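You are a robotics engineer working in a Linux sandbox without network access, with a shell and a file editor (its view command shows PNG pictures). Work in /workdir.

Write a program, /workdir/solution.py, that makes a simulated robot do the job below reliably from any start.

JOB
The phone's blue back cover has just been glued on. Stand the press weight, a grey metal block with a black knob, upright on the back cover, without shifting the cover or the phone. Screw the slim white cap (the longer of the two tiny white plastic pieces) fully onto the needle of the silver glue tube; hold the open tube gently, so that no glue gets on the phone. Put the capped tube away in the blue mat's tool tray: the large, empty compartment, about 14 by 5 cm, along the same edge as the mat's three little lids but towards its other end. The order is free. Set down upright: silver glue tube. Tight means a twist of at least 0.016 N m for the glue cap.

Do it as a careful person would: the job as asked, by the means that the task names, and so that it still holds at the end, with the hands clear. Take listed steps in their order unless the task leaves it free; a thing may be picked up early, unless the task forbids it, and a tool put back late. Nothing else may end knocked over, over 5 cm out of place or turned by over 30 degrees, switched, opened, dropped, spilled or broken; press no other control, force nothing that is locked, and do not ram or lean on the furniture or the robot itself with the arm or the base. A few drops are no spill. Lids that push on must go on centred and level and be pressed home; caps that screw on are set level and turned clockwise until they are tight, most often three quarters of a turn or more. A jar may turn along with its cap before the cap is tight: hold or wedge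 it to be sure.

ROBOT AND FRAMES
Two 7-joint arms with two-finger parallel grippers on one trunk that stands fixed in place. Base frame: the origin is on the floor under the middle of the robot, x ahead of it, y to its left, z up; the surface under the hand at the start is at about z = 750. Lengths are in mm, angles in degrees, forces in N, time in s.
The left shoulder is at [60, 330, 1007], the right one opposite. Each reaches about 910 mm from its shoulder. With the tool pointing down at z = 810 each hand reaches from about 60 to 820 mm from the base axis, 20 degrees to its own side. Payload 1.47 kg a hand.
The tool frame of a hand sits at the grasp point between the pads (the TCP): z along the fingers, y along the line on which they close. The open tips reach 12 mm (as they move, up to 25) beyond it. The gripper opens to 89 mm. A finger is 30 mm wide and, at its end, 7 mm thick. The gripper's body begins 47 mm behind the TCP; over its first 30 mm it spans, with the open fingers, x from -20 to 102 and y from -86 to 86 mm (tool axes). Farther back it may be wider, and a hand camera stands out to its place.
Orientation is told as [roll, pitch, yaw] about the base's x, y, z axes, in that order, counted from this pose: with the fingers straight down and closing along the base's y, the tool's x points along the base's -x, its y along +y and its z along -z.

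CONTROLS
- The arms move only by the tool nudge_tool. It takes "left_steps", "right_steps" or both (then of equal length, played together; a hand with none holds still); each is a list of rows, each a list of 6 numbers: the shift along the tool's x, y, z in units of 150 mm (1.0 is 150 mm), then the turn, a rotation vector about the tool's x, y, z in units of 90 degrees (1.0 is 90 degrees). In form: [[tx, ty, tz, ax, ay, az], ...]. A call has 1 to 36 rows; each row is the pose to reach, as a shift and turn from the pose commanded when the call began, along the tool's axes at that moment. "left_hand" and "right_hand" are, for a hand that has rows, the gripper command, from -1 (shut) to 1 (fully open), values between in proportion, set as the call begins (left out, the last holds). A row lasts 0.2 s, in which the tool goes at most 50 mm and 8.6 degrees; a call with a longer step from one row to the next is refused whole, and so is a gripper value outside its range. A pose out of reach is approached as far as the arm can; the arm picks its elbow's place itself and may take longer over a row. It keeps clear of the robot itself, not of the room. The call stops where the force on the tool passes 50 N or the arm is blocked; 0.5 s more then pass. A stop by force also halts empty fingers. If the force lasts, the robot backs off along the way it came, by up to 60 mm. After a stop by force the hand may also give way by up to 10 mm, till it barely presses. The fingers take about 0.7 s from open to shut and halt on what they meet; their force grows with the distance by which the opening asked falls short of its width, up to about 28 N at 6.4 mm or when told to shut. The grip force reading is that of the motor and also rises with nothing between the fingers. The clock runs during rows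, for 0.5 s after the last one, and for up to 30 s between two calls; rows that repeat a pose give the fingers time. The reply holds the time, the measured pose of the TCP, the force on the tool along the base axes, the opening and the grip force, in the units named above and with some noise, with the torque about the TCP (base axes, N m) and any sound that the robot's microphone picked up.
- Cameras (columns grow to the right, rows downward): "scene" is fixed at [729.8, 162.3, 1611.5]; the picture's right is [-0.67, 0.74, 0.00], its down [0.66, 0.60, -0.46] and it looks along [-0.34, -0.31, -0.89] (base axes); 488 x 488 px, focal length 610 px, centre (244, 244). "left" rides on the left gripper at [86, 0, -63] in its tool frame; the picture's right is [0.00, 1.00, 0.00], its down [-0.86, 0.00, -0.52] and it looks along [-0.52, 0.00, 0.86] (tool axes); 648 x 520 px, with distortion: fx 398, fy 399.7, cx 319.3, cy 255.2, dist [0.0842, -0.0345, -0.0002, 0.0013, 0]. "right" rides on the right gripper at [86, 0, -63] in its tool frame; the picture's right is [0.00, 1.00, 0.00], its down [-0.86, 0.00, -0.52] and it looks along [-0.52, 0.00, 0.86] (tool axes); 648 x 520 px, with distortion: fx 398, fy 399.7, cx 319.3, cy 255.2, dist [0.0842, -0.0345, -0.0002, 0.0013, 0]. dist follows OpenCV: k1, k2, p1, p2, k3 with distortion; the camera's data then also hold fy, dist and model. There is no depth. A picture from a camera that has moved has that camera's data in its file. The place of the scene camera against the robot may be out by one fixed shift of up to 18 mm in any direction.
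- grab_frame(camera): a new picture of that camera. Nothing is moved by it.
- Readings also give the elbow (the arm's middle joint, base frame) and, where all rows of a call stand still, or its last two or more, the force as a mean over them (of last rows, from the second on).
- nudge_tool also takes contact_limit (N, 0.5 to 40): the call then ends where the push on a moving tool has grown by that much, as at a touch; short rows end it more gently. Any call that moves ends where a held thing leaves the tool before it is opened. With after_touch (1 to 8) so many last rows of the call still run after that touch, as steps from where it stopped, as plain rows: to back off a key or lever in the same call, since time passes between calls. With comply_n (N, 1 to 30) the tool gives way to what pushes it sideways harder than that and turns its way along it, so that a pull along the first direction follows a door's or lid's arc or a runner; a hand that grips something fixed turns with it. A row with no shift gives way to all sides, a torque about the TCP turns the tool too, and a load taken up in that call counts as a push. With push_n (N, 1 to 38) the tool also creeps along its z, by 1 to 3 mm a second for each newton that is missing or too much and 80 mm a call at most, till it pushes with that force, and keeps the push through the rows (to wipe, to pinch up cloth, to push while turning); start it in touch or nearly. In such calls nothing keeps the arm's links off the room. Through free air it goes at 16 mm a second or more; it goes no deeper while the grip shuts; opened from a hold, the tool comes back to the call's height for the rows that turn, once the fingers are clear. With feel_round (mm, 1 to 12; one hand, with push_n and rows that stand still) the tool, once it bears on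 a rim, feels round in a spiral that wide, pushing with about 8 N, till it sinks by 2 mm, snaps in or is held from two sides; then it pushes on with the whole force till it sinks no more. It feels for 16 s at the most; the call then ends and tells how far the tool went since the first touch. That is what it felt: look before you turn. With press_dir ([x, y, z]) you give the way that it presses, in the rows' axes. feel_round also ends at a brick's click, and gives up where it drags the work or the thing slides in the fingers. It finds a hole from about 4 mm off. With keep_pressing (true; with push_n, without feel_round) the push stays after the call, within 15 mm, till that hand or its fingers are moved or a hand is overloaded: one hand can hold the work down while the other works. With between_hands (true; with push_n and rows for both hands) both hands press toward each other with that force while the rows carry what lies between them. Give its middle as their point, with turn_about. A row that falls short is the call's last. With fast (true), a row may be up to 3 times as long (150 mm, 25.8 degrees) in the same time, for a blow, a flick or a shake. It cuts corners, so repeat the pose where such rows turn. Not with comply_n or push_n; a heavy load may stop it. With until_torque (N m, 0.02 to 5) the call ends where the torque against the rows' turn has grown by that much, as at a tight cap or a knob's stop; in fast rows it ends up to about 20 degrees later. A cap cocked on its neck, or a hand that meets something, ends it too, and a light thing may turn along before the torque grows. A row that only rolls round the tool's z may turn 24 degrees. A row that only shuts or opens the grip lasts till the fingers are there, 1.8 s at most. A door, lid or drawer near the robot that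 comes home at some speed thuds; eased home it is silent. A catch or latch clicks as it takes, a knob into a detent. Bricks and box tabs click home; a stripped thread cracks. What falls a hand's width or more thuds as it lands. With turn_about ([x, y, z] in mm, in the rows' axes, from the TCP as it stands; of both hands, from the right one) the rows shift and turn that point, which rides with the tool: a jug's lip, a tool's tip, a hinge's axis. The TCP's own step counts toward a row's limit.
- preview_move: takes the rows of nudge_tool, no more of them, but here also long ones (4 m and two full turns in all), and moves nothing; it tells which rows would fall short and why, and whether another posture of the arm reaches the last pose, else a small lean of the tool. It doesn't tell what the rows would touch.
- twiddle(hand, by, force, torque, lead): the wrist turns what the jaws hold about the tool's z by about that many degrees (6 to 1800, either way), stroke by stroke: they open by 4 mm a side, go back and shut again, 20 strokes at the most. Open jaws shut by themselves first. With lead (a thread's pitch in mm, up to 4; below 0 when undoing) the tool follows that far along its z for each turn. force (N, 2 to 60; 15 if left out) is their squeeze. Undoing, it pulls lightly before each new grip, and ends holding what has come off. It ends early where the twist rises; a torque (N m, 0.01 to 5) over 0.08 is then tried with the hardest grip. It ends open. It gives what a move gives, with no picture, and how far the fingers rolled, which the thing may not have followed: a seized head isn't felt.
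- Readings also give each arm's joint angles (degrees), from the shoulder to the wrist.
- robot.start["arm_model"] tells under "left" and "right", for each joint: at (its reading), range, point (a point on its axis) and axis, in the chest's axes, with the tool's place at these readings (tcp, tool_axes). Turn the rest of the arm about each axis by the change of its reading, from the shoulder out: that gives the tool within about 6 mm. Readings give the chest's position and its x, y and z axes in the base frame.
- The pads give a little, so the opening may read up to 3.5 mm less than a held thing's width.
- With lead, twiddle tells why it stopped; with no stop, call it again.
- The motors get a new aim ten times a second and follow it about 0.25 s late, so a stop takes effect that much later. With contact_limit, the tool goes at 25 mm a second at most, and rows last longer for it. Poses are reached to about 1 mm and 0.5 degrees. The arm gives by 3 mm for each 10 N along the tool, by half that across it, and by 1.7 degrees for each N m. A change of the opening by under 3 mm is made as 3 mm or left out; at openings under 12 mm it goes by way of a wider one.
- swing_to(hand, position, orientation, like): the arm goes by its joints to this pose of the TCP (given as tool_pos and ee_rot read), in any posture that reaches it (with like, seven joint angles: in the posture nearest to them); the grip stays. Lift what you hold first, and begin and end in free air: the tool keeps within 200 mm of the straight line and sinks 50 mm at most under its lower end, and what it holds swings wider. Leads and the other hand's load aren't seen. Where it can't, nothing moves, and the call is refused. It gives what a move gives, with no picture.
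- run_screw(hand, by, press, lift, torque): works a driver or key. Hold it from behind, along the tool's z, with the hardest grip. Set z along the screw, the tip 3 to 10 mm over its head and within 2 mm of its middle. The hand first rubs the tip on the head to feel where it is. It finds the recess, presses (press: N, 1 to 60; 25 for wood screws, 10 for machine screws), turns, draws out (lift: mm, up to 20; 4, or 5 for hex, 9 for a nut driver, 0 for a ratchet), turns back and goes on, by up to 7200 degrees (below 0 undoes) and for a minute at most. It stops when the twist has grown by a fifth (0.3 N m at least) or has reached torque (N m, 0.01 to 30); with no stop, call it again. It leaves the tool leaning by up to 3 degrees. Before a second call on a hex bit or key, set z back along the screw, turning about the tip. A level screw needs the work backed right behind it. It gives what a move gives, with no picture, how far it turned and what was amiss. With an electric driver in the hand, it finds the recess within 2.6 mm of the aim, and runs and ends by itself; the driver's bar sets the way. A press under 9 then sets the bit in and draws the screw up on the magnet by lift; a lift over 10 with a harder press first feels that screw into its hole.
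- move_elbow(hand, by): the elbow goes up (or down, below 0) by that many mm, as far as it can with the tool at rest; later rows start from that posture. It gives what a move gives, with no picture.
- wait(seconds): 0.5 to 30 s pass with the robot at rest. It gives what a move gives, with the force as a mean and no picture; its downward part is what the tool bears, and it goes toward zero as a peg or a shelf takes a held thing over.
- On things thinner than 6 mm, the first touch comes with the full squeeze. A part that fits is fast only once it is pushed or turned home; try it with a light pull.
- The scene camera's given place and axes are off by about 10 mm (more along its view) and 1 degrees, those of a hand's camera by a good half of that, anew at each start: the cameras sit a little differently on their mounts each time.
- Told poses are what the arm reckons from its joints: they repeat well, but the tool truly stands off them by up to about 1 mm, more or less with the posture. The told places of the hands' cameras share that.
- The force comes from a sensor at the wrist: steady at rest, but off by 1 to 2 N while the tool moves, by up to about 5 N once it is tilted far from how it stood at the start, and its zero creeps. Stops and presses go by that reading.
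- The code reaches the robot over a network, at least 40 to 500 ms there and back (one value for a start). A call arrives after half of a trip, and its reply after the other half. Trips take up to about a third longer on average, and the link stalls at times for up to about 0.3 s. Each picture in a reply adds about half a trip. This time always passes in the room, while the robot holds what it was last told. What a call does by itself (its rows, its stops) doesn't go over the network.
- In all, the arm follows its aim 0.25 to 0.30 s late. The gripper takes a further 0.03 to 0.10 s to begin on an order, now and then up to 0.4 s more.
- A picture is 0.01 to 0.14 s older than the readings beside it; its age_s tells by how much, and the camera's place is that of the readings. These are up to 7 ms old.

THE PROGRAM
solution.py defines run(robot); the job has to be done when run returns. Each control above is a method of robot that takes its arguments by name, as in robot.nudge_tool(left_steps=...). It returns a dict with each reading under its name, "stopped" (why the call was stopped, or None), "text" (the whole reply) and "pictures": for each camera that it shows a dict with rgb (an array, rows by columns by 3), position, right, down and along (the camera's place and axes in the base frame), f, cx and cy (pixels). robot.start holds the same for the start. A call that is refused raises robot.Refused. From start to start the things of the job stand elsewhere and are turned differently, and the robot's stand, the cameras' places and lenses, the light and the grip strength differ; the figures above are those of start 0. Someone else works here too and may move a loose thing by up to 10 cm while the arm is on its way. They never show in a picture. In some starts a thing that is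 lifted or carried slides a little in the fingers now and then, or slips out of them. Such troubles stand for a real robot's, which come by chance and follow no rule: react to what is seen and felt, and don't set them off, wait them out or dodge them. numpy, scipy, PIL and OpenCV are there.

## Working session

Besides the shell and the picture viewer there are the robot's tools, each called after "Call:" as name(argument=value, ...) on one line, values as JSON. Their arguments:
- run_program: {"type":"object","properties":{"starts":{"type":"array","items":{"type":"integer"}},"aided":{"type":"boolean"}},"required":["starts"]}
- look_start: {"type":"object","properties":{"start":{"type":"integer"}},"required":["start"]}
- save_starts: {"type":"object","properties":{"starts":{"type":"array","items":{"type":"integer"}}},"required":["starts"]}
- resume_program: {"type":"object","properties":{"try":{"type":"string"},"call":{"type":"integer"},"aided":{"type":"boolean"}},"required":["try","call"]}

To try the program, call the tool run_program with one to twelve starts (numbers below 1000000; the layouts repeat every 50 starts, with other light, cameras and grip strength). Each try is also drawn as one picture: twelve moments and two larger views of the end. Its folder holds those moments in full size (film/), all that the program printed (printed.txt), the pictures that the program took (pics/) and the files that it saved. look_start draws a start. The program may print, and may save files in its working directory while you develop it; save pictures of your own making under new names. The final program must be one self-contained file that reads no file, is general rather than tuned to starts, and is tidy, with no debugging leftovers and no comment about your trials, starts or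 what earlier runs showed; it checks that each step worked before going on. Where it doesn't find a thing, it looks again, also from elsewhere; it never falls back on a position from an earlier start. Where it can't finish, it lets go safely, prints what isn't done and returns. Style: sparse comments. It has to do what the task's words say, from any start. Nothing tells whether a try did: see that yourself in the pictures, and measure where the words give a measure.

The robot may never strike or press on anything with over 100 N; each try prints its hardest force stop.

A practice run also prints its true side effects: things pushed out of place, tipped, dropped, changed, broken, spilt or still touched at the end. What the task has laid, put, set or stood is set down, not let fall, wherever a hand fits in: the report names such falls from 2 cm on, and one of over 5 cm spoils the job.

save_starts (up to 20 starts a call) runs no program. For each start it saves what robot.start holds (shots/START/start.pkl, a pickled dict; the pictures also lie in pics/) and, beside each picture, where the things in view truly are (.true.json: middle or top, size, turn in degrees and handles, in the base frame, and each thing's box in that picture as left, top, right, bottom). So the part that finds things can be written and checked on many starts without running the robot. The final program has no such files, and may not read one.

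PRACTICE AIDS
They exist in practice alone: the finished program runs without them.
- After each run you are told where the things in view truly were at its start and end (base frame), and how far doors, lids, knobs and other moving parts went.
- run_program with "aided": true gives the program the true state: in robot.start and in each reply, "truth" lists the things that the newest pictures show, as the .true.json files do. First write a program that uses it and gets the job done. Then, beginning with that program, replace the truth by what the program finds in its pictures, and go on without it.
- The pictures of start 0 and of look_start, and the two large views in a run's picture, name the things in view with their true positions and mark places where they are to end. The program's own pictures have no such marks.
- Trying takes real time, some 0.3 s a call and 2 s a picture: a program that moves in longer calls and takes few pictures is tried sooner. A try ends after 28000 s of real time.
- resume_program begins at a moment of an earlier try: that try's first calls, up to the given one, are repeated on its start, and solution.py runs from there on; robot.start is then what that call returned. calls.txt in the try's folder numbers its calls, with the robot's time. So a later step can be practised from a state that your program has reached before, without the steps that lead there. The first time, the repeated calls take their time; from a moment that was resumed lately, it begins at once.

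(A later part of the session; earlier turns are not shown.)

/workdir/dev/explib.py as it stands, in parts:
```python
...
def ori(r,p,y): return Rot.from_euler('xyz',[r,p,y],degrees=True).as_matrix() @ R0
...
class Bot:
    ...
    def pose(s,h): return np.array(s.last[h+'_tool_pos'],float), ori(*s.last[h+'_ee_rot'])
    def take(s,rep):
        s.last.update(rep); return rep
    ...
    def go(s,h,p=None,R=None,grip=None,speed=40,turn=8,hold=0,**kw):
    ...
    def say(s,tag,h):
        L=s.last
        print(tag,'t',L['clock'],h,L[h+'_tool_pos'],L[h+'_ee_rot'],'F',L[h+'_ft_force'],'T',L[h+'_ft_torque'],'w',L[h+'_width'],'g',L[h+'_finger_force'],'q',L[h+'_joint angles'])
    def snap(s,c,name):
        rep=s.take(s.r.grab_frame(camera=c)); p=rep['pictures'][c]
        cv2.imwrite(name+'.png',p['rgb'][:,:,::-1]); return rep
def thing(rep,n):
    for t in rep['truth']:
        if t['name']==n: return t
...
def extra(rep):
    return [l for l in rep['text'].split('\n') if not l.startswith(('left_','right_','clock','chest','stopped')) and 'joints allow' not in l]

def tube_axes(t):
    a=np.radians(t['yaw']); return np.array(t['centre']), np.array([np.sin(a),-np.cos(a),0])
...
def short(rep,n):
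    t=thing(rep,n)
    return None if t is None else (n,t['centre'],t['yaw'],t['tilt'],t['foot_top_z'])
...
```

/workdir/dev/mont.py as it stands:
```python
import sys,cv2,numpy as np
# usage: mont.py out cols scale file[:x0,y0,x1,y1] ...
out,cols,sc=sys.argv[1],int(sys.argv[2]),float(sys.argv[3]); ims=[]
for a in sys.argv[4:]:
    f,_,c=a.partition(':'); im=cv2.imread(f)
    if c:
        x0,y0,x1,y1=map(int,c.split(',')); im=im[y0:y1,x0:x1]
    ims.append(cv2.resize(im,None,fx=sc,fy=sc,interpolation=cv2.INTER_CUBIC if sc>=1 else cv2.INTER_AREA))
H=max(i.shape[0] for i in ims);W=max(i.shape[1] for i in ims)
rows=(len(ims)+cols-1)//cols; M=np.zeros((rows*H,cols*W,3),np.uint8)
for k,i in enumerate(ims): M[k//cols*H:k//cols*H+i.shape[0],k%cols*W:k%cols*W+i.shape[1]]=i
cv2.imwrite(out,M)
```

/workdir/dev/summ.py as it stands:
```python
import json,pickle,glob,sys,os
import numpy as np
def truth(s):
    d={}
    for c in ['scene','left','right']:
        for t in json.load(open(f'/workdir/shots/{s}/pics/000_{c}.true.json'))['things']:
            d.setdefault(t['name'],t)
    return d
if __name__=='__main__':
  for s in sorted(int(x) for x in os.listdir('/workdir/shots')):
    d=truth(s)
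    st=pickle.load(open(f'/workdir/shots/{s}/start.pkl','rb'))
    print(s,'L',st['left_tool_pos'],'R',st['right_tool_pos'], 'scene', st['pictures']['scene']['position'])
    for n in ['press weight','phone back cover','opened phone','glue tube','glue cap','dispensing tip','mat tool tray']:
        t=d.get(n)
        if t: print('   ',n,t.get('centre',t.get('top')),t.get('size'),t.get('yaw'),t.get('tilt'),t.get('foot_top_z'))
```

View /workdir/pics/m.png

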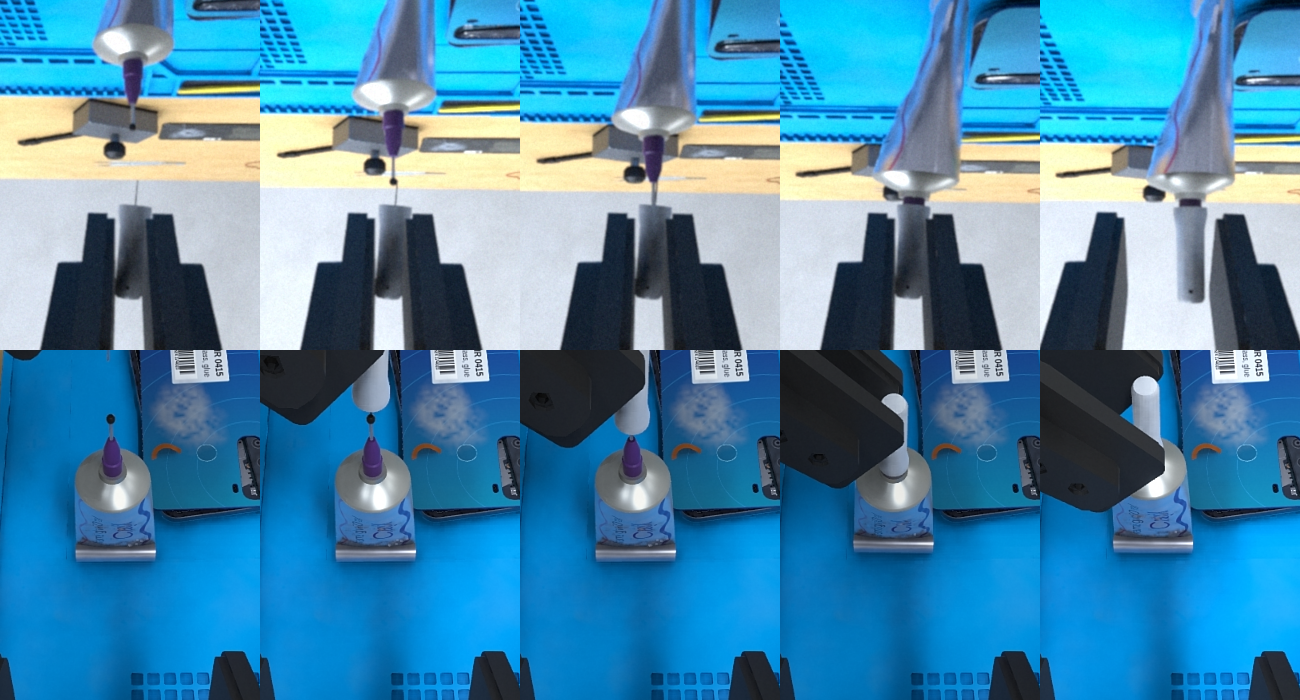

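```bash
cd /workdir; tail -5 runs/017_start0/calls.txt; cat > dev/e11.py <<'EOF'
def full(rep,n):
    t=thing(rep,n)
    return None if t is None else {k:v for k,v in t.items() if k not in('size','box')}
def both(b,tag):
    b.snap('right',tag+'r'); print(tag,full(b.last,'glue cap'),short(b.last,'glue tube'))
def run(robot):
    b=Bot(robot)
    p=b.cmd['left'][0]
    b.go('left',p+[-10,0,40],speed=10)
    b.go('right',[430,-215,815],ori(0,80,-90))
    both(b,'a')
    c=np.array(thing(b.last,'glue cap')['centre'])
    b.go('left',[c[0],c[1],900],ori(0,0,90),grip=20)
    b.go('left',[c[0],c[1],873],speed=10); both(b,'b'); b.snap('left','bl')
    for k in range(4):
        rep=b.take(robot.twiddle(hand='left',by=120,force=15,torque=0.02,lead=1.0))
        print(extra(rep),rep['stopped']); b.say('tw','left'); both(b,'t%d'%k)
EOF
cat dev/explib.py dev/e11.py > solution.py
```

```text
33 48.0 s grab_frame
34 48.1 s grab_frame
35 50.0 s nudge_tool
36 50.1 s grab_frame
37 50.2 s grab_frame
```

Call:
resume_program(try="017_start0", call=37, aided=true)

```text
start 0: the program ran to its end; ended at 108 s after 15 calls; force stops 0; side effects: none; picture: runs/018_start0/film.png
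truly, at the start (base frame, mm): press weight middle [718.0, -95.0, 776.0], turned 63.0 degrees; phone back cover middle [484.0, 25.0, 762.0], turned -90.0 degrees; glue tube middle [501.0, -112.0, 766.0], turned 171.0 degrees; mat tool tray top [622.0, -137.0, 753.0], turned -90.0 degrees; glue cap middle [483.0, 139.0, 757.0], turned -175.0 degrees; paste jar lid middle [423.0, 300.0, 769.0], turned -90.0 degrees; stained wipe middle [458.0, 271.0, 754.0], its own corners [[463.0, 239.0, 750.0], [457.0, 232.0, 751.0], [450.0, 239.0, 752.0], [450.0, 248.0, 753.0]], 31% lying open; solder paste jar middle [423.0, 300.0, 760.0], turned -90.0 degrees; holder thumb screw middle [546.0, 282.0, 772.0], turned to 0.0 degrees (shut 0.0, open 360.0); opened phone middle [484.0, 25.0, 757.0], turned -83.0 degrees; screwdriver swivel cap middle [455.0, -286.0, 759.0], turned to 0.0 degrees (shut 0.0, open 360.0); dispensing tip middle [593.0, 151.0, 756.0], turned -144.0 degrees; holder backstop middle [546.0, 282.0, 760.0], slid to 0.0 (shut 0.0, open 20.0); metal opening pick middle [585.0, 105.0, 755.0], turned -90.0 degrees; sensor ribbon middle [462.0, -18.0, 762.0]; precision screwdriver middle [520.0, -297.0, 757.0], turned 81.0 degrees
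truly, at the end (base frame, mm): press weight middle [718.0, -95.0, 776.0], turned 63.0 degrees; phone back cover middle [484.0, 25.0, 762.0], turned -90.0 degrees; glue tube middle [432.0, -78.0, 806.0], turned -161.0 degrees; mat tool tray top [622.0, -137.0, 753.0], turned -90.0 degrees; glue cap middle [432.0, -78.0, 852.0], turned -27.0 degrees; precision screwdriver middle [520.0, -297.0, 757.0], turned 81.0 degrees; sensor ribbon middle [462.0, -18.0, 762.0]; silicone repair mat middle [510.0, -31.0, 754.0], turned -90.0 degrees; opened phone middle [484.0, 25.0, 757.0], turned -83.0 degrees; tiny phone screw middle [598.0, 52.0, 754.0], turned 10.0 degrees; plastic pry card middle [634.0, 3.0, 753.0], turned -90.0 degrees; yellow spudger middle [640.0, 3.0, 757.0], turned -90.0 degrees; metal opening pick middle [585.0, 105.0, 755.0], turned -90.0 degrees; right mat lid middle [635.0, 74.0, 759.0], turned to -0.0 degrees (shut 0.0, open 150.0); dispensing tip middle [593.0, 151.0, 756.0], turned -144.0 degrees; middle mat lid middle [635.0, 116.0, 759.0], turned to -0.0 degrees (shut 0.0, open 150.0)
truly, parts that move: holder thumb screw turns from 0 (shut) to 360 (open) degrees: 0 at the start, 0 to 0 on the way, 0 at the end; screwdriver swivel cap turns from 0 (shut) to 360 (open) degrees: 0 at the start, 0 to 0 on the way, 0 at the end; holder backstop slides from 0 (shut) to 20 (open) mm: 0 at the start, 0 to 0 on the way, 0 at the end; right mat lid turns from 0 (shut) to 150 (open) degrees: -0 at the start, -0 to -0 on the way, -0 at the end; middle mat lid turns from 0 (shut) to 150 (open) degrees: -0 at the start, -0 to -0 on the way, -0 at the end
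a {'name': 'glue cap', 'centre': [430.0, -78.0, 852.0], 'yaw': 95.0, 'tilt': 0, 'foot_top_z': [839.0, 865.0]} ('glue tube', [430.0, -78.0, 806.0], 179.0, 0, [753.0, 859.0])
b {'name': 'glue cap', 'centre': [430.0, -78.0, 852.0], 'yaw': 95.0, 'tilt': 0, 'foot_top_z': [839.0, 865.0]} ('glue tube', [430.0, -78.0, 806.0], 179.0, 0, [753.0, 859.0])
['fingers rolled: 120.0', 'strokes: 2'] None
tw t 65.6 left [429.0, -78.1, 873.1] [0.0, -0.1, -30.1] F [-0.4, -0.1, -0.1] T [0.02, -0.07, 0.01] w 14.4 g 0.0 q [25.5, 22.7, 25.1, 105.8, -11.7, 54.0, -154.3]
t0 {'name': 'glue cap', 'centre': [429.0, -79.0, 852.0], 'yaw': -26.0, 'tilt': 0, 'foot_top_z': [839.0, 865.0]} ('glue tube', [429.0, -79.0, 806.0], 116.0, 0, [753.0, 859.0])
['fingers rolled: 120.0', 'strokes: 2'] None
tw t 79.4 left [429.5, -78.6, 872.4] [0.2, -0.3, -30.2] F [0.1, 0.0, 0.0] T [0.0, 0.01, 0.0] w 14.8 g 0.1 q [12.4, 26.4, 40.5, 105.4, -20.9, 55.5, -148.3]
t1 {'name': 'glue cap', 'centre': [429.0, -79.0, 852.0], 'yaw': -146.0, 'tilt': 0, 'foot_top_z': [839.0, 865.0]} ('glue tube', [429.0, -79.0, 806.0], 25.0, 0, [753.0, 859.0])
['fingers rolled: 120.0', 'strokes: 2'] None
tw t 93.5 left [430.8, -78.5, 872.3] [0.0, -0.3, -30.3] F [-0.2, -0.1, 0.3] T [0.01, -0.05, 0.01] w 14.8 g 0.1 q [11.5, 26.8, 41.5, 105.2, -21.3, 55.7, -148.2]
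t2 {'name': 'glue cap', 'centre': [432.0, -79.0, 852.0], 'yaw': 94.0, 'tilt': 0, 'foot_top_z': [839.0, 865.0]} ('glue tube', [432.0, -79.0, 806.0], -62.0, 0, [753.0, 859.0])
['fingers rolled: 120.0', 'strokes: 2'] None
tw t 107.5 left [430.8, -77.0, 871.8] [0.2, 0.0, -30.4] F [0.0, 0.0, 0.1] T [0.0, -0.01, 0.0] w 14.4 g 0.1 q [10.9, 27.2, 42.2, 105.0, -21.9, 56.3, -148.0]
t3 {'name': 'glue cap', 'centre': [432.0, -78.0, 852.0], 'yaw': -27.0, 'tilt': 0, 'foot_top_z': [839.0, 865.0]} ('glue tube', [432.0, -78.0, 806.0], -161.0, 0, [753.0, 859.0])
```

```bash
cd /workdir; cat runs/018_start0/calls.txt | tail -16; cat > dev/e12.py <<'EOF'
def rel(b):
    b.take(b.r.grab_frame(camera='right')); c=thing(b.last,'glue cap'); t=thing(b.last,'glue tube')
    return 'cap',c['centre'],c['yaw'],c['foot_top_z'],'tube',t['centre'],t['yaw'],t['tilt'],'rel',(t['yaw']-c['yaw'])%360
def run(robot):
    b=Bot(robot)
    p=b.cmd['left'][0]
    for s in range(3):
        b.go('left',R=ori(0,0,250),turn=8) if s==0 else None
        if s:
            b.go('left',grip=18,hold=2)
            b.take(robot.nudge_tool(left_steps=[[0,0,0,0,0,-k*24/90] for k in range(1,11)])); b.cmd['left']=b.pose('left')
        b.go('left',grip=0,hold=3); b.say('grip','left'); print(rel(b))
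        for k in range(6):
            rep=b.take(robot.nudge_tool(left_steps=[[0,0,0,0,0,j*10/90] for j in (1,2,3,4,4,4,4,4)],push_n=4,until_torque=0.06,keep_pressing=True)); L=b.last
            print(s,k,L['left_tool_pos'],L['left_ee_rot'][2],L['left_ft_force'],L['left_ft_torque'],rep['stopped'],extra(rep) if k==0 else [x for x in extra(rep) if 'sound' in x or 'heard' in x],rel(b))
            if rep['stopped']: b.snap('right','stop'); return
        b.cmd['left']=b.pose('left')
EOF
cat dev/explib.py dev/e12.py > solution.py
```

```text
37 50.2 s grab_frame
38 51.8 s nudge_tool
39 53.2 s nudge_tool
40 53.3 s grab_frame
41 56.6 s nudge_tool
42 57.8 s nudge_tool
43 57.8 s grab_frame
44 58.0 s grab_frame
45 65.6 s twiddle
46 65.7 s grab_frame
47 79.4 s twiddle
48 79.5 s grab_frame
49 93.5 s twiddle
50 93.6 s grab_frame
51 107.5 s twiddle
52 107.5 s grab_frame
```

Call:
resume_program(try="018_start0", call=44, aided=true)

```text
start 0: the program ran to its end; ended at 110 s after 40 calls; force stops 0; side effects: glue tube/cap is still touched; picture: runs/019_start0/film.png
truly, at the start (base frame, mm): press weight middle [718.0, -95.0, 776.0], turned 63.0 degrees; phone back cover middle [484.0, 25.0, 762.0], turned -90.0 degrees; glue tube middle [501.0, -112.0, 766.0], turned 171.0 degrees; mat tool tray top [622.0, -137.0, 753.0], turned -90.0 degrees; glue cap middle [483.0, 139.0, 757.0], turned -175.0 degrees; paste jar lid middle [423.0, 300.0, 769.0], turned -90.0 degrees; stained wipe middle [458.0, 271.0, 754.0], its own corners [[463.0, 239.0, 750.0], [457.0, 232.0, 751.0], [450.0, 239.0, 752.0], [450.0, 248.0, 753.0]], 31% lying open; solder paste jar middle [423.0, 300.0, 760.0], turned -90.0 degrees; holder thumb screw middle [546.0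, 282.0, 772.0], turned to 0.0 degrees (shut 0.0, open 360.0); opened phone middle [484.0, 25.0, 757.0], turned -83.0 degrees; screwdriver swivel cap middle [455.0, -286.0, 759.0], turned to 0.0 degrees (shut 0.0, open 360.0); dispensing tip middle [593.0, 151.0, 756.0], turned -144.0 degrees; holder backstop middle [546.0, 282.0, 760.0], slid to 0.0 (shut 0.0, open 20.0); metal opening pick middle [585.0, 105.0, 755.0], turned -90.0 degrees; sensor ribbon middle [462.0, -18.0, 762.0]; precision screwdriver middle [520.0, -297.0, 757.0], turned 81.0 degrees
truly, at the end (base frame, mm): press weight middle [718.0, -95.0, 776.0], turned 63.0 degrees; phone back cover middle [484.0, 25.0, 762.0], turned -90.0 degrees; glue tube middle [429.0, -79.0, 806.0], turned 162.0 degrees; mat tool tray top [623.0, -137.0, 753.0], turned -90.0 degrees; glue cap middle [429.0, -79.0, 850.0], turned -103.0 degrees; sensor ribbon middle [462.0, -18.0, 762.0]; precision screwdriver middle [520.0, -297.0, 757.0], turned 81.0 degrees; silicone repair mat middle [510.0, -31.0, 754.0], turned -90.0 degrees; opened phone middle [484.0, 25.0, 757.0], turned -83.0 degrees; tiny phone screw middle [598.0, 52.0, 754.0], turned 10.0 degrees; plastic pry card middle [634.0, 3.0, 753.0], turned -90.0 degrees; yellow spudger middle [640.0, 3.0, 757.0], turned -90.0 degrees; metal opening pick middle [585.0, 105.0, 755.0], turned -90.0 degrees; right mat lid middle [635.0, 74.0, 759.0], turned to -0.0 degrees (shut 0.0, open 150.0); dispensing tip middle [593.0, 151.0, 756.0], turned -144.0 degrees; middle mat lid middle [635.0, 116.0, 759.0], turned to -0.0 degrees (shut 0.0, open 150.0)
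truly, parts that move: holder thumb screw turns from 0 (shut) to 360 (open) degrees: 0 at the start, 0 to 0 on the way, 0 at the end; screwdriver swivel cap turns from 0 (shut) to 360 (open) degrees: 0 at the start, 0 to 0 on the way, 0 at the end; holder backstop slides from 0 (shut) to 20 (open) mm: 0 at the start, 0 to 0 on the way, 0 at the end; right mat lid turns from 0 (shut) to 150 (open) degrees: -0 at the start, -0 to -0 on the way, -0 at the end; middle mat lid turns from 0 (shut) to 150 (open) degrees: -0 at the start, -0 to -0 on the way, -0 at the end
[0.0, -0.02, 0.0] None [] ('cap', [430.0, -81.0, 851.0], -105.0, [838.0, 864.0], 'tube', [430.0, -81.0, 806.0], 174.0, 0, 'rel', 279.0)
0 5 [430.1, -79.6, 872.5] 9.9 [1.3, -0.6, 4.0] [-0.02, -0.06, 0.0] None [] ('cap', [429.0, -80.0, 851.0], -145.0, [838.0, 864.0], 'tube', [429.0, -80.0, 806.0], 174.0, 1, 'rel', 319.0)
  short [-0.4  0.9 -3.1] []
grip t 84.4 left [429.8, -78.3, 869.1] [0.2, -0.2, -110.0] F [0.1, -0.1, 0.1] T [0.0, 0.0, 0.0] w 8.4 g 27.7 q [67.1, 22.5, -21.5, 106.1, 10.2, 53.1, 110.9]
('cap', [429.0, -80.0, 851.0], -145.0, [838.0, 864.0], 'tube', [429.0, -80.0, 806.0], 174.0, 0, 'rel', 319.0)
1 0 [430.4, -79.1, 869.0] -150.1 [0.5, -0.5, 4.3] [-0.02, 0.02, 0.0] None [] ('cap', [429.0, -80.0, 851.0], 174.0, [838.0, 864.0], 'tube', [429.0, -80.0, 806.0], 173.0, 0, 'rel', 359.0)
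1 1 [430.6, -79.4, 868.8] 169.8 [0.1, -0.6, 4.0] [0.0, -0.02, 0.0] None [] ('cap', [429.0, -79.0, 851.0], 134.0, [838.0, 864.0], 'tube', [429.0, -80.0, 806.0], 173.0, 0, 'rel', 39.0)
1 2 [430.3, -79.5, 868.7] 129.7 [-0.5, -0.6, 3.7] [-0.03, 0.01, 0.01] None [] ('cap', [429.0, -79.0, 851.0], 94.0, [838.0, 864.0], 'tube', [429.0, -79.0, 806.0], 173.0, 1, 'rel', 79.0)
1 3 [429.7, -80.1, 868.3] 89.6 [-1.0, -0.5, 4.3] [-0.01, 0.03, 0.0] None [] ('cap', [430.0, -79.0, 851.0], 54.0, [837.0, 864.0], 'tube', [430.0, -79.0, 806.0], 173.0, 0, 'rel', 119.0)
1 4 [429.3, -79.9, 868.1] 49.9 [-1.0, -0.1, 4.1] [-0.02, 0.08, 0.01] None [] ('cap', [430.0, -79.0, 850.0], 14.0, [837.0, 863.0], 'tube', [430.0, -79.0, 806.0], 173.0, 0, 'rel', 159.0)
1 5 [429.9, -79.0, 868.2] 9.9 [-1.2, -0.1, 3.1] [0.01, 0.05, 0.01] None [] ('cap', [431.0, -79.0, 850.0], -26.0, [837.0, 863.0], 'tube', [431.0, -79.0, 806.0], 173.0, 1, 'rel', 199.0)
  short [-0.5  0.4 -2.7] []
grip t 104.8 left [429.7, -78.2, 865.4] [0.1, -0.3, -109.9] F [0.1, -0.3, -0.1] T [0.02, -0.01, 0.01] w 9.6 g 28.4 q [62.3, 22.2, -16.2, 106.3, 7.9, 52.3, 112.5]
('cap', [430.0, -79.0, 850.0], -26.0, [837.0, 863.0], 'tube', [430.0, -79.0, 806.0], 173.0, 0, 'rel', 199.0)
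2 0 [430.2, -79.4, 865.1] -150.0 [0.2, -0.2, 4.5] [0.05, 0.0, 0.01] None [] ('cap', [430.0, -80.0, 850.0], -66.0, [837.0, 863.0], 'tube', [430.0, -80.0, 806.0], 173.0, 0, 'rel', 239.0)
2 1 [429.4, -78.5, 865.0] 170.0 [-0.2, 0.2, 0.6] [-0.05, -0.04, 0.02] stopped in row 6 (left hand): the torque grew by the amount asked; the commanded pose is now the measured one [] ('cap', [429.0, -79.0, 850.0], -103.0, [837.0, 863.0], 'tube', [429.0, -79.0, 806.0], 162.0, 0, 'rel', 265.0)
```

```bash
cd /workdir; cut -c1-330 runs/019_start0/printed.txt | head -9; rm -f pics/m.png; python3 dev/mont.py pics/m.png 2 2 runs/018_start0/br.png:170,100,480,400 runs/019_start0/stop.png:170,100,480,400
```

```text
grip t 64.4 left [429.7, -78.1, 873.6] [0.1, -0.1, -110.0] F [-0.1, -0.3, -0.1] T [0.03, -0.05, 0.01] w 8.8 g 27.5 q [73.7, 23.4, -29.2, 105.6, 13.8, 54.4, 108.5]
('cap', [430.0, -77.0, 852.0], 95.0, [839.0, 865.0], 'tube', [430.0, -77.0, 806.0], 179.0, 0, 'rel', 84.0)
0 0 [429.6, -78.6, 873.0] -150.3 [-0.9, 0.1, 4.7] [0.07, 0.02, 0.01] None [] ('cap', [431.0, -79.0, 852.0], 54.0, [839.0, 865.0], 'tube', [431.0, -78.0, 806.0], 180.0, 0, 'rel', 126.0)
0 1 [429.5, -78.5, 872.8] 169.8 [-0.4, 0.7, 4.7] [0.04, -0.02, 0.0] None [] ('cap', [431.0, -79.0, 852.0], 15.0, [839.0, 865.0], 'tube', [431.0, -79.0, 806.0], 180.0, 1, 'rel', 165.0)
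0 2 [430.1, -78.3, 872.6] 129.8 [-0.8, 0.7, 4.4] [0.07, 0.04, 0.0] None [] ('cap', [431.0, -80.0, 852.0], -25.0, [838.0, 865.0], 'tube', [431.0, -79.0, 806.0], 180.0, 1, 'rel', 205.0)
0 3 [430.3, -79.0, 872.6] 90.1 [0.5, 0.4, 4.2] [0.02, 0.02, 0.0] None [] ('cap', [430.0, -81.0, 851.0], -65.0, [838.0, 864.0], 'tube', [430.0, -80.0, 806.0], 175.0, 0, 'rel', 240.0)
0 4 [430.8, -79.4, 872.5] 49.8 [0.7, -0.2, 4.0] [0.0, -0.02, 0.0] None [] ('cap', [430.0, -81.0, 851.0], -105.0, [838.0, 864.0], 'tube', [430.0, -81.0, 806.0], 174.0, 0, 'rel', 279.0)
0 5 [430.1, -79.6, 872.5] 9.9 [1.3, -0.6, 4.0] [-0.02, -0.06, 0.0] None [] ('cap', [429.0, -80.0, 851.0], -145.0, [838.0, 864.0], 'tube', [429.0, -80.0, 806.0], 174.0, 1, 'rel', 319.0)
  short [-0.4  0.9 -3.1] []
```

View /workdir/pics/m.png

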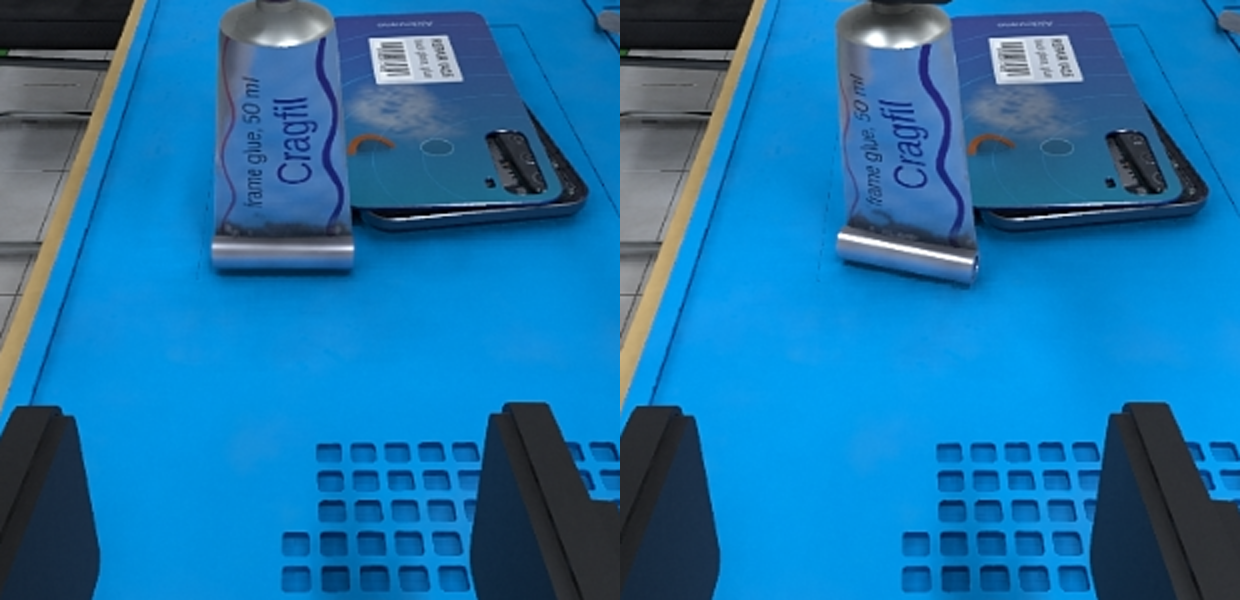

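```bash
cd /workdir; cat runs/019_start0/calls.txt | tail -9; cat > dev/e13.py <<'EOF'
def rel(b):
    b.take(b.r.grab_frame(camera='right')); c=thing(b.last,'glue cap'); t=thing(b.last,'glue tube')
    return c['yaw'],c['foot_top_z'],t['yaw'],t['tilt'],'rel',(t['yaw']-c['yaw'])%360
def run(robot):
    b=Bot(robot)
    def step(a,push):
        rep=b.take(robot.nudge_tool(left_steps=[[0,0,0,0,0,a/90]]*5,push_n=push,keep_pressing=True)); L=b.last
        print(a,push,L['left_tool_pos'][2],L['left_ee_rot'][2],L['left_ft_force'][2],L['left_ft_torque'][2],rep['stopped'],[x for x in extra(rep)],rel(b))
    for k in range(10): step(4,6)
    for k in range(4): step(4,12)
    for k in range(6): step(5,20)
EOF
cat dev/explib.py dev/e13.py > solution.py
```

```text
76 100.6 s nudge_tool
77 103.2 s nudge_tool
78 104.8 s nudge_tool
79 104.9 s grab_frame
80 107.2 s nudge_tool
81 107.2 s grab_frame
82 109.4 s nudge_tool
83 109.4 s grab_frame
84 109.5 s grab_frame
```

Call:
resume_program(try="019_start0", call=81, aided=true)

```text
start 0: the program ran to its end; ended at 142 s after 40 calls; force stops 0; side effects: glue tube/cap is still touched; picture: runs/020_start0/film.png
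truly, at the start (base frame, mm): press weight middle [718.0, -95.0, 776.0], turned 63.0 degrees; phone back cover middle [484.0, 25.0, 762.0], turned -90.0 degrees; glue tube middle [501.0, -112.0, 766.0], turned 171.0 degrees; mat tool tray top [622.0, -137.0, 753.0], turned -90.0 degrees; glue cap middle [483.0, 139.0, 757.0], turned -175.0 degrees; paste jar lid middle [423.0, 300.0, 769.0], turned -90.0 degrees; stained wipe middle [458.0, 271.0, 754.0], its own corners [[463.0, 239.0, 750.0], [457.0, 232.0, 751.0], [450.0, 239.0, 752.0], [450.0, 248.0, 753.0]], 31% lying open; solder paste jar middle [423.0, 300.0, 760.0], turned -90.0 degrees; holder thumb screw middle [546.0, 282.0, 772.0], turned to 0.0 degrees (shut 0.0, open 360.0); opened phone middle [484.0, 25.0, 757.0], turned -83.0 degrees; screwdriver swivel cap middle [455.0, -286.0, 759.0], turned to 0.0 degrees (shut 0.0, open 360.0); dispensing tip middle [593.0, 151.0, 756.0], turned -144.0 degrees; holder backstop middle [546.0, 282.0, 760.0], slid to 0.0 (shut 0.0, open 20.0); metal opening pick middle [585.0, 105.0, 755.0], turned -90.0 degrees; sensor ribbon middle [462.0, -18.0, 762.0]; precision screwdriver middle [520.0, -297.0, 757.0], turned 81.0 degrees
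truly, at the end (base frame, mm): press weight middle [718.0, -95.0, 776.0], turned 63.0 degrees; phone back cover middle [484.0, 25.0, 762.0], turned -90.0 degrees; glue tube middle [433.0, -82.0, 805.0], turned 141.0 degrees; mat tool tray top [623.0, -137.0, 753.0], turned -90.0 degrees; glue cap middle [432.0, -83.0, 849.0], turned -124.0 degrees; sensor ribbon middle [462.0, -18.0, 762.0]; precision screwdriver middle [520.0, -297.0, 757.0], turned 81.0 degrees; silicone repair mat middle [510.0, -31.0, 754.0], turned -90.0 degrees; opened phone middle [484.0, 25.0, 757.0], turned -83.0 degrees; tiny phone screw middle [598.0, 52.0, 754.0], turned 10.0 degrees; plastic pry card middle [634.0, 3.0, 753.0], turned -90.0 degrees; yellow spudger middle [640.0, 3.0, 757.0], turned -90.0 degrees; metal opening pick middle [586.0, 105.0, 755.0], turned -90.0 degrees; right mat lid middle [635.0, 74.0, 759.0], turned to -0.0 degrees (shut 0.0, open 150.0); middle mat lid middle [635.0, 116.0, 759.0], turned to -0.0 degrees (shut 0.0, open 150.0); dispensing tip middle [593.0, 151.0, 756.0], turned -144.0 degrees
truly, parts that move: holder thumb screw turns from 0 (shut) to 360 (open) degrees: 0 at the start, 0 to 0 on the way, 0 at the end; screwdriver swivel cap turns from 0 (shut) to 360 (open) degrees: 0 at the start, 0 to 0 on the way, 0 at the end; holder backstop slides from 0 (shut) to 20 (open) mm: 0 at the start, 0 to 0 on the way, 0 at the end; right mat lid turns from 0 (shut) to 150 (open) degrees: -0 at the start, -0 to -0 on the way, -0 at the end; middle mat lid turns from 0 (shut) to 150 (open) degrees: -0 at the start, -0 to -0 on the way, -0 at the end
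4 6 865.0 -154.1 5.7 0.01 None [] (-69.0, [837.0, 863.0], 173.0, 1, 'rel', 242.0)
4 6 864.9 -158.2 7.3 0.01 None [] (-73.0, [837.0, 863.0], 173.0, 1, 'rel', 246.0)
4 6 864.9 -162.0 5.7 0.01 None [] (-77.0, [837.0, 863.0], 172.0, 0, 'rel', 249.0)
4 6 864.9 -166.1 5.9 0.02 None [] (-81.0, [837.0, 863.0], 172.0, 0, 'rel', 253.0)
4 6 864.9 -170.1 6.9 0.02 None [] (-85.0, [837.0, 863.0], 172.0, 0, 'rel', 257.0)
4 6 864.8 -174.1 5.9 0.02 None [] (-88.0, [837.0, 863.0], 171.0, 0, 'rel', 259.0)
4 6 865.0 -178.1 7.4 0.03 None [] (-92.0, [837.0, 863.0], 170.0, 1, 'rel', 262.0)
4 6 865.0 177.8 7.2 0.04 None [] (-95.0, [837.0, 863.0], 170.0, 0, 'rel', 265.0)
4 6 864.8 173.8 5.3 0.05 None [] (-97.0, [837.0, 863.0], 168.0, 0, 'rel', 265.0)
4 6 864.7 169.9 7.0 0.03 None [] (-100.0, [837.0, 863.0], 165.0, 1, 'rel', 265.0)
4 12 864.4 165.9 12.8 0.04 None [] (-103.0, [836.0, 863.0], 162.0, 2, 'rel', 265.0)
4 12 864.4 162.2 12.4 0.06 None [] (-106.0, [836.0, 863.0], 159.0, 1, 'rel', 265.0)
4 12 864.5 157.7 12.3 0.07 None [] (-109.0, [836.0, 863.0], 156.0, 1, 'rel', 265.0)
4 12 864.5 154.0 10.6 0.05 None [] (-112.0, [836.0, 863.0], 153.0, 2, 'rel', 265.0)
5 20 864.2 148.9 19.8 0.06 None [] (-116.0, [836.0, 862.0], 149.0, 3, 'rel', 265.0)
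5 20 863.9 144.0 19.6 0.06 None [] (-118.0, [836.0, 862.0], 147.0, 3, 'rel', 265.0)
5 20 863.2 139.0 20.8 0.06 None [] (-120.0, [836.0, 863.0], 145.0, 2, 'rel', 265.0)
5 20 862.8 133.8 20.0 0.05 None [] (-121.0, [836.0, 863.0], 144.0, 2, 'rel', 265.0)
5 20 862.1 128.9 20.1 0.05 None [] (-123.0, [836.0, 863.0], 142.0, 2, 'rel', 265.0)
5 20 861.9 123.7 18.8 0.04 None [] (-124.0, [836.0, 863.0], 141.0, 3, 'rel', 265.0)
```

```bash
cd /workdir; for r in 011_start0 012_start0 013_start0 014_start0 015_start0; do echo == $r; cut -c1-170 runs/$r/printed.txt | grep -v "^{" | head -34; done
```

```text
== 011_start0
   gentle 31.0 30.8 0.4
   gentle 30.2 30.8 1.3
   gentle 29.8 30.4 2.2
   gentle 29.5 30.4 2.7
  stopped stopped in row 4 (right hand): the held thing left the tool; the commanded pose is now the measured one [-0.1  0.   0.1] []
   gentle 29.1 29.6 0.0
   gentle 28.3 29.2 0.7
  stopped stopped in row 4 (right hand): the held thing left the tool; the commanded pose is now the measured one [ 0.   0.  -0.2] []
   gentle 28.0 28.4 0.1
   gentle 27.2 27.6 0.6
   gentle 26.8 27.6 1.9
   gentle 26.5 27.6 2.8
('glue tube', [431.0, -84.0, 832.0], 180.0, 0, [779.0, 885.0])
Traceback (most recent call last):
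  File "solution.py", line 83, in run
    b.go('right',Q-[0,0,60],speed=1.5,contact_limit=1.0); b.say('touch','right'); print(short(b.last,'glue tube'))
    ~~~~^^^^^^^^^^^^^^^^^^^^^^^^^^^^^^^^^^^^^^^^^^^^^^^^
  File "solution.py", line 26, in go
    rep=s.take(s.r.nudge_tool(**a,**kw))
               ~~~~~~~~~~~~~~^^^^^^^^^^
Refused: the rows must be a list of 1 to 36 entries
== 012_start0
open 36.0
31 8.6 30.8 0.3 [-0.2, 0.0, 0.2]
31 9.7 30.8 0.1 [-0.2, 0.0, 0.2]
31 10.8 30.8 0.1 [-0.2, 0.0, 0.1]
open 34.8
30.2 13.0 30.4 1.4 [-0.1, 0.1, 0.1]
30.2 14.1 30.8 1.3 [-0.1, -0.1, 0.2]
30.2 15.3 30.8 1.0 [-0.1, 0.0, 0.2]
open 34.4
29.85 17.7 30.4 2.1 [0.2, 0.0, -0.1]
29.85 18.7 30.4 1.7 [0.2, 0.0, 0.1]
29.85 19.8 30.4 1.9 [0.2, 0.1, 0.1]
open 34.4
29.5 21.9 30.4 2.8 [0.1, 0.0, 0.1]
29.5 23.0 30.4 2.7 [0.1, 0.1, 0.1]
29.5 24.1 30.4 2.3 [0.1, 0.0, 0.1]
open 34.4
29.15 26.7 28.8 24.7 [0.0, 0.0, 0.1]
29.15 27.8 29.6 0.1 [0.0, 0.0, 0.0]
29.15 28.9 29.6 0.0 [0.0, 0.0, 0.0]
open 33.6
28.35 31.0 29.2 1.4 [0.0, 0.1, 0.0]
28.35 32.1 29.2 0.9 [0.1, 0.1, 0.0]
28.35 33.1 29.2 1.2 [0.0, 0.2, 0.0]
open 33.2
28 35.5 28.4 22.1 [0.0, -0.1, 0.0]
28 36.5 28.0 0.5 [0.0, 0.1, 0.1]
28 37.6 28.0 0.8 [0.0, 0.1, 0.2]
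open 32.0
27.2 40.0 27.6 2.0 [-0.1, 0.1, 0.1]
27.2 41.0 27.6 1.6 [0.0, 0.1, -0.1]
27.2 42.1 27.6 1.5 [0.0, 0.1, 0.1]
== 013_start0
cmd 48 [(48.4, 0.7), (48.4, 0.1), (48.4, 0.9), (48.4, 0.7)]
cmd 47.5 [(48.0, 1.6), (48.0, 1.4), (48.0, 2.0), (48.0, 1.6)]
cmd 47.2 [(48.0, 3.1), (48.0, 3.0), (48.0, 2.7), (48.0, 2.0)]
cmd 46.9 [(48.0, 2.7), (48.0, 2.3), (48.0, 2.9), (48.0, 2.6)]
cmd 46.6 [(48.0, 15.7), (48.0, 16.4), (48.0, 16.9), (48.0, 16.5)]
cmd 46.3 [(48.0, 16.3), (48.0, 16.6), (48.0, 16.7), (48.0, 17.5)]
cmd 46 [(48.0, 16.4), (48.0, 16.6), (48.0, 16.3), (48.0, 16.6)]
cmd 45.5 [(48.0, 16.8), (48.0, 16.8), (48.0, 16.7), (48.0, 16.2)]
cmd 45 [(48.0, 16.6), (48.0, 16.6), (48.0, 16.9), (48.0, 16.2)]
cmd 44 [(48.0, 16.7), (48.0, 16.7), (48.0, 16.5), (48.0, 16.9)]
cmd 43 [(48.0, 16.5), (48.0, 16.6), (48.0, 16.8), (48.0, 16.9)]
cmd 28.0 [(30.0, 4.7), (30.0, 4.4), (30.0, 5.1), (30.0, 5.2)]
cmd 28.3 [(30.0, 5.7), (30.0, 5.7), (30.0, 5.9), (30.0, 5.6)]
cmd 28.6 [(30.0, 4.1), (30.0, 3.4), (30.0, 4.3), (30.0, 4.0)]
cmd 28.8 [(30.0, 2.6), (30.0, 3.2), (30.0, 2.9), (30.0, 3.1)]
cmd 29.0 [(30.0, 2.9), (30.0, 3.1), (30.0, 2.9), (30.0, 3.3)]
cmd 29.2 [(30.0, 2.8), (30.0, 3.2), (30.0, 2.9), (30.0, 2.9)]
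cmd 29.4 [(30.0, 3.1), (30.0, 2.5), (30.0, 2.5), (30.0, 2.8)]
cmd 32.6 [(32.8, 0.1), (32.8, 0.0), (32.8, 0.0), (32.8, 0.0)]
cmd 32.3 [(32.4, 0.9), (32.4, 1.2), (32.4, 0.8), (32.4, 0.4)]
cmd 32 [(32.4, 0.4), (32.4, 0.1), (32.4, 0.5), (32.4, 0.3)]
cmd 31.7 [(32.0, 1.0), (32.0, 1.7), (32.0, 1.9), (32.0, 1.7)]
cmd 31.4 [(32.0, 2.1), (32.0, 3.0), (32.0, 2.5), (32.0, 2.4)]
cmd 31.1 [(32.0, 2.4), (32.0, 2.4), (32.0, 2.3), (32.0, 2.8)]
cmd 30.8 [(32.0, 2.8), (32.0, 2.8), (32.0, 2.8), (32.0, 3.1)]
cmd 30.5 [(30.8, 1.4), (30.8, 0.4), (30.8, 1.3), (30.8, 0.8)]
cmd 30.2 [(30.8, 0.4), (30.8, 0.0), (30.8, 0.1), (30.8, 0.3)]
== 014_start0
grip t 9.2 right [504.2, -94.1, 783.1] [0.0, -25.1, -99.0] F [0.1, 0.1, 0.2] T [0.0, 0.01, 0.0] w 28.0 g 0.1 q [71.1, 42.3, -42.4, 102.2, 9.6, 62.2, -54.1]
('glue tube', [502.0, -151.0, 766.0], 173.0, 90, [753.0, 780.0])
touch t 22.6 right [429.8, -100.4, 789.9] [0.1, 65.1, -89.8] F [-0.3, -0.3, 0.2] T [-0.01, -0.02, -0.04] w 28.0 g 0.0 q [37.4, 26.4, -32.3, 138.6, 93.2, 77.0, -159.2]
('glue tube', [502.0, -151.0, 766.0], 173.0, 90, [753.0, 780.0])
cap t 34.0 left [481.4, 153.0, 781.4] [0.1, 45.0, 95.2] F [0.0, -0.1, 0.2] T [0.03, 0.0, -0.04] w 8.0 g 27.4 q [29.9, 20.0, -23.2, 134.4, 80.2, 52.1, -143.3]
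('glue cap', [483.0, 139.0, 757.0], -175.0, 92, [752.0, 762.0])
('glue cap', [483.0, 139.0, 798.0], -175.0, 92, [793.0, 803.0])
over t 40.4 left [410.1, -85.3, 914.8] [-0.2, -45.1, 0.2] F [-0.1, 0.0, 0.2] T [0.01, 0.04, -0.01] w 8.0 g 27.6 q [64.4, 8.3, -4.0, 125.5, -66.0, 41.8, -69.2]
('glue cap', [434.0, -86.0, 901.0], 90.0, 1, [887.0, 914.0]) ('glue tube', [502.0, -151.0, 766.0], 173.0, 90, [753.0, 780.0])
== 015_start0
grip t 10.0 right [503.7, -94.1, 783.1] [-0.1, -25.2, -98.9] F [0.0, 0.2, 0.1] T [-0.01, 0.0, 0.01] w 28.0 g 0.2 q [71.0, 42.3, -42.2, 102.2, 9.5, 62.3, -54.0]
('glue tube', [502.0, -151.0, 766.0], 173.0, 90, [753.0, 780.0])
touch t 23.4 right [429.9, -100.0, 790.2] [-0.6, 65.1, -90.8] F [-0.4, 0.0, 0.2] T [-0.03, -0.02, -0.06] w 28.0 g 0.0 q [37.4, 26.3, -32.2, 138.7, 93.4, 76.8, -158.8]
('glue tube', [502.0, -151.0, 766.0], 173.0, 90, [753.0, 780.0])
cap t 34.9 left [481.9, 153.2, 781.8] [-0.3, 44.9, 94.9] F [-0.3, 0.0, 0.2] T [0.02, -0.02, -0.02] w 8.4 g 27.4 q [30.0, 19.9, -23.2, 134.4, 80.1, 51.9, -143.3]
('glue cap', [484.0, 138.0, 758.0], -174.0, 91, [754.0, 763.0])
('glue cap', [483.0, 138.0, 799.0], -174.0, 91, [794.0, 803.0])
over t 41.3 left [410.6, -85.4, 915.3] [0.1, -45.0, 0.0] F [0.1, 0.2, 0.2] T [0.0, 0.06, -0.03] w 8.4 g 27.8 q [64.4, 8.4, -4.0, 125.4, -65.7, 41.9, -69.7]
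('glue cap', [433.0, -86.0, 900.0], 90.0, 1, [887.0, 914.0]) ('glue tube', [502.0, -151.0, 766.0], 173.0, 90, [753.0, 780.0])
```

```bash
cd /workdir; cat > dev/chk.py <<'EOF'
import pickle,numpy as np,sys
sys.path.insert(0,'dev')
from explib import *
from summ import truth
for s in range(0,40,4):
    st=pickle.load(open(f'shots/{s}/start.pkl','rb'))
    out=[]
    for h in ('left','right'):
        p=st['pictures'][h]; R=ori(*st[h+'_ee_rot']); t=np.array(st[h+'_tool_pos'])
        out.append((np.round(R.T@(np.array(p['position'])-t),1),np.round(R.T@np.array(p['along']),3),round(p['f'],1),round(p['fy'],1),p['cx'],p['cy']))
    T=truth(s)
    print(s,out[0],out[1][2:],[ (T[k]['centre'][2]) for k in ('glue tube','glue cap','press weight','phone back cover') if k in T],st['left_width'],st['chest position'])
print(st.keys()); print(st['pictures']['left'].keys())
EOF
python3 dev/chk.py
```

```text
0 (array([ 87. ,  -0.7, -63.6]), array([-0.517,  0.001,  0.856]), 398.0, 399.7, 319.3, 255.2) (398.0, 399.7, 319.3, 255.2) [766.0, 757.0, 776.0, 762.0] 88.8 [0.0, -0.1, 1007.1]
4 (array([ 85.2,  -0.6, -63.3]), array([-0.517, -0.   ,  0.856]), 398.0, 399.7, 319.3, 255.2) (398.0, 399.7, 319.3, 255.2) [766.0, 757.0, 776.0, 762.0] 88.8 [0.0, 0.0, 1007.0]
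8 (array([ 85.5,  -0.5, -63.8]), array([-0.518, -0.   ,  0.855]), 398.0, 399.7, 319.3, 255.2) (398.0, 399.7, 319.3, 255.2) [766.0, 757.0, 776.0, 762.0] 88.8 [-0.2, 0.0, 1007.0]
12 (array([ 87.4,   0.3, -63.4]), array([-0.517,  0.001,  0.856]), 398.0, 399.7, 319.3, 255.2) (398.0, 399.7, 319.3, 255.2) [766.0, 757.0, 776.0, 762.0] 88.8 [-0.1, 0.0, 1007.0]
16 (array([ 86. ,  -1.3, -63.7]), array([-0.518,  0.   ,  0.855]), 398.0, 399.7, 319.3, 255.2) (398.0, 399.7, 319.3, 255.2) [766.0, 757.0, 776.0, 762.0] 88.9 [-0.1, 0.1, 1007.0]
20 (array([ 85.6,  -1. , -63.1]), array([-0.517,  0.001,  0.856]), 398.0, 399.7, 319.3, 255.2) (398.0, 399.7, 319.3, 255.2) [766.0, 757.0, 776.0, 762.0] 88.8 [0.1, 0.0, 1006.9]
24 (array([ 86.2,  -1.2, -63.5]), array([-0.518,  0.   ,  0.856]), 398.0, 399.7, 319.3, 255.2) (398.0, 399.7, 319.3, 255.2) [766.0, 757.0, 776.0, 762.0] 88.8 [-0.0, 0.0, 1007.2]
28 (array([ 86.9,   1.2, -63.7]), array([-0.516, -0.001,  0.856]), 398.0, 399.7, 319.3, 255.2) (398.0, 399.7, 319.3, 255.2) [766.0, 757.0, 776.0, 762.0] 88.8 [-0.2, 0.0, 1006.9]
32 (array([ 87.3,  -0.2, -63.6]), array([-0.516, -0.   ,  0.856]), 398.0, 399.7, 319.3, 255.2) (398.0, 399.7, 319.3, 255.2) [766.0, 757.0, 776.0, 762.0] 88.8 [-0.0, 0.1, 1007.0]
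36 (array([ 86.5,  -0.7, -63.6]), array([-0.518, -0.002,  0.856]), 398.0, 399.7, 319.3, 255.2) (398.0, 399.7, 319.3, 255.2) [766.0, 757.0, 776.0, 762.0] 88.9 [-0.1, 0.2, 1007.0]
dict_keys(['stopped', 'text', 'clock', 'left_tool_pos', 'left_ee_rot', 'left_ft_force', 'left_ft_torque', 'left_width', 'left_finger_force', 'left_joint angles', 'left_elbow', 'right_tool_pos', 'right_ee_rot', 'right_ft_force', 'right_ft_torque', 'right_width', 'right_finger_force', 'right_joint angles', 'right_elbow', 'chest position', 'chest axes', 'pictures', 'arm_model'])
dict_keys(['position', 'right', 'down', 'along', 'f', 'cx', 'cy', 'fy', 'dist', 'model', 'age_s', 'rgb'])
```

```bash
cd /workdir; cat > dev/e14.py <<'EOF'
def run(robot):
    b=Bot(robot); h='right'
    b.go('left',[450,300,950])
    for hh in (40,0):
        c,n=tube_axes(thing(b.snap('right','x') if hh==0 else b.last,'glue tube'))
        R=ori(0,-25,np.degrees(np.arctan2(n[1],n[0]))-180)
        P=c+n*25; P[2]=783
        b.go(h,P+[0,0,hh],R,grip=46,speed=40 if hh else 10)
    b.go(h,grip=30.5,hold=2); print(b.last['right_width'],b.last['right_finger_force'])
    b.go(h,P-n*40,speed=4); b.snap(h,'drag'); c2,n2=tube_axes(thing(b.last,'glue tube')); print(short(b.last,'glue tube'),(b.pose(h)[0]-c2)@n,b.last['right_width'],b.last['right_finger_force'])
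    for w in (28.3,28.6,28.8,28.9,29.0,29.1,29.2,29.3,29.4,29.6,29.3,29.2,29.1,29.0,28.9,28.8):
        b.go(h,grip=37,hold=1)
        b.go(h,grip=w,hold=0); out=[(b.last[h+'_width'],b.last[h+'_finger_force'])]
        for k in range(2):
            b.take(robot.wait(seconds=0.5)); out.append((b.last[h+'_width'],b.last[h+'_finger_force']))
        print('cmd',w,out)
    b.go(h,grip=46,hold=1); b.go(h,P-n*40+[0,0,40],ori(0,20,-99)); b.snap(h,'end')
EOF
cat dev/explib.py dev/e14.py > solution.py
```

```text
(no output)
```

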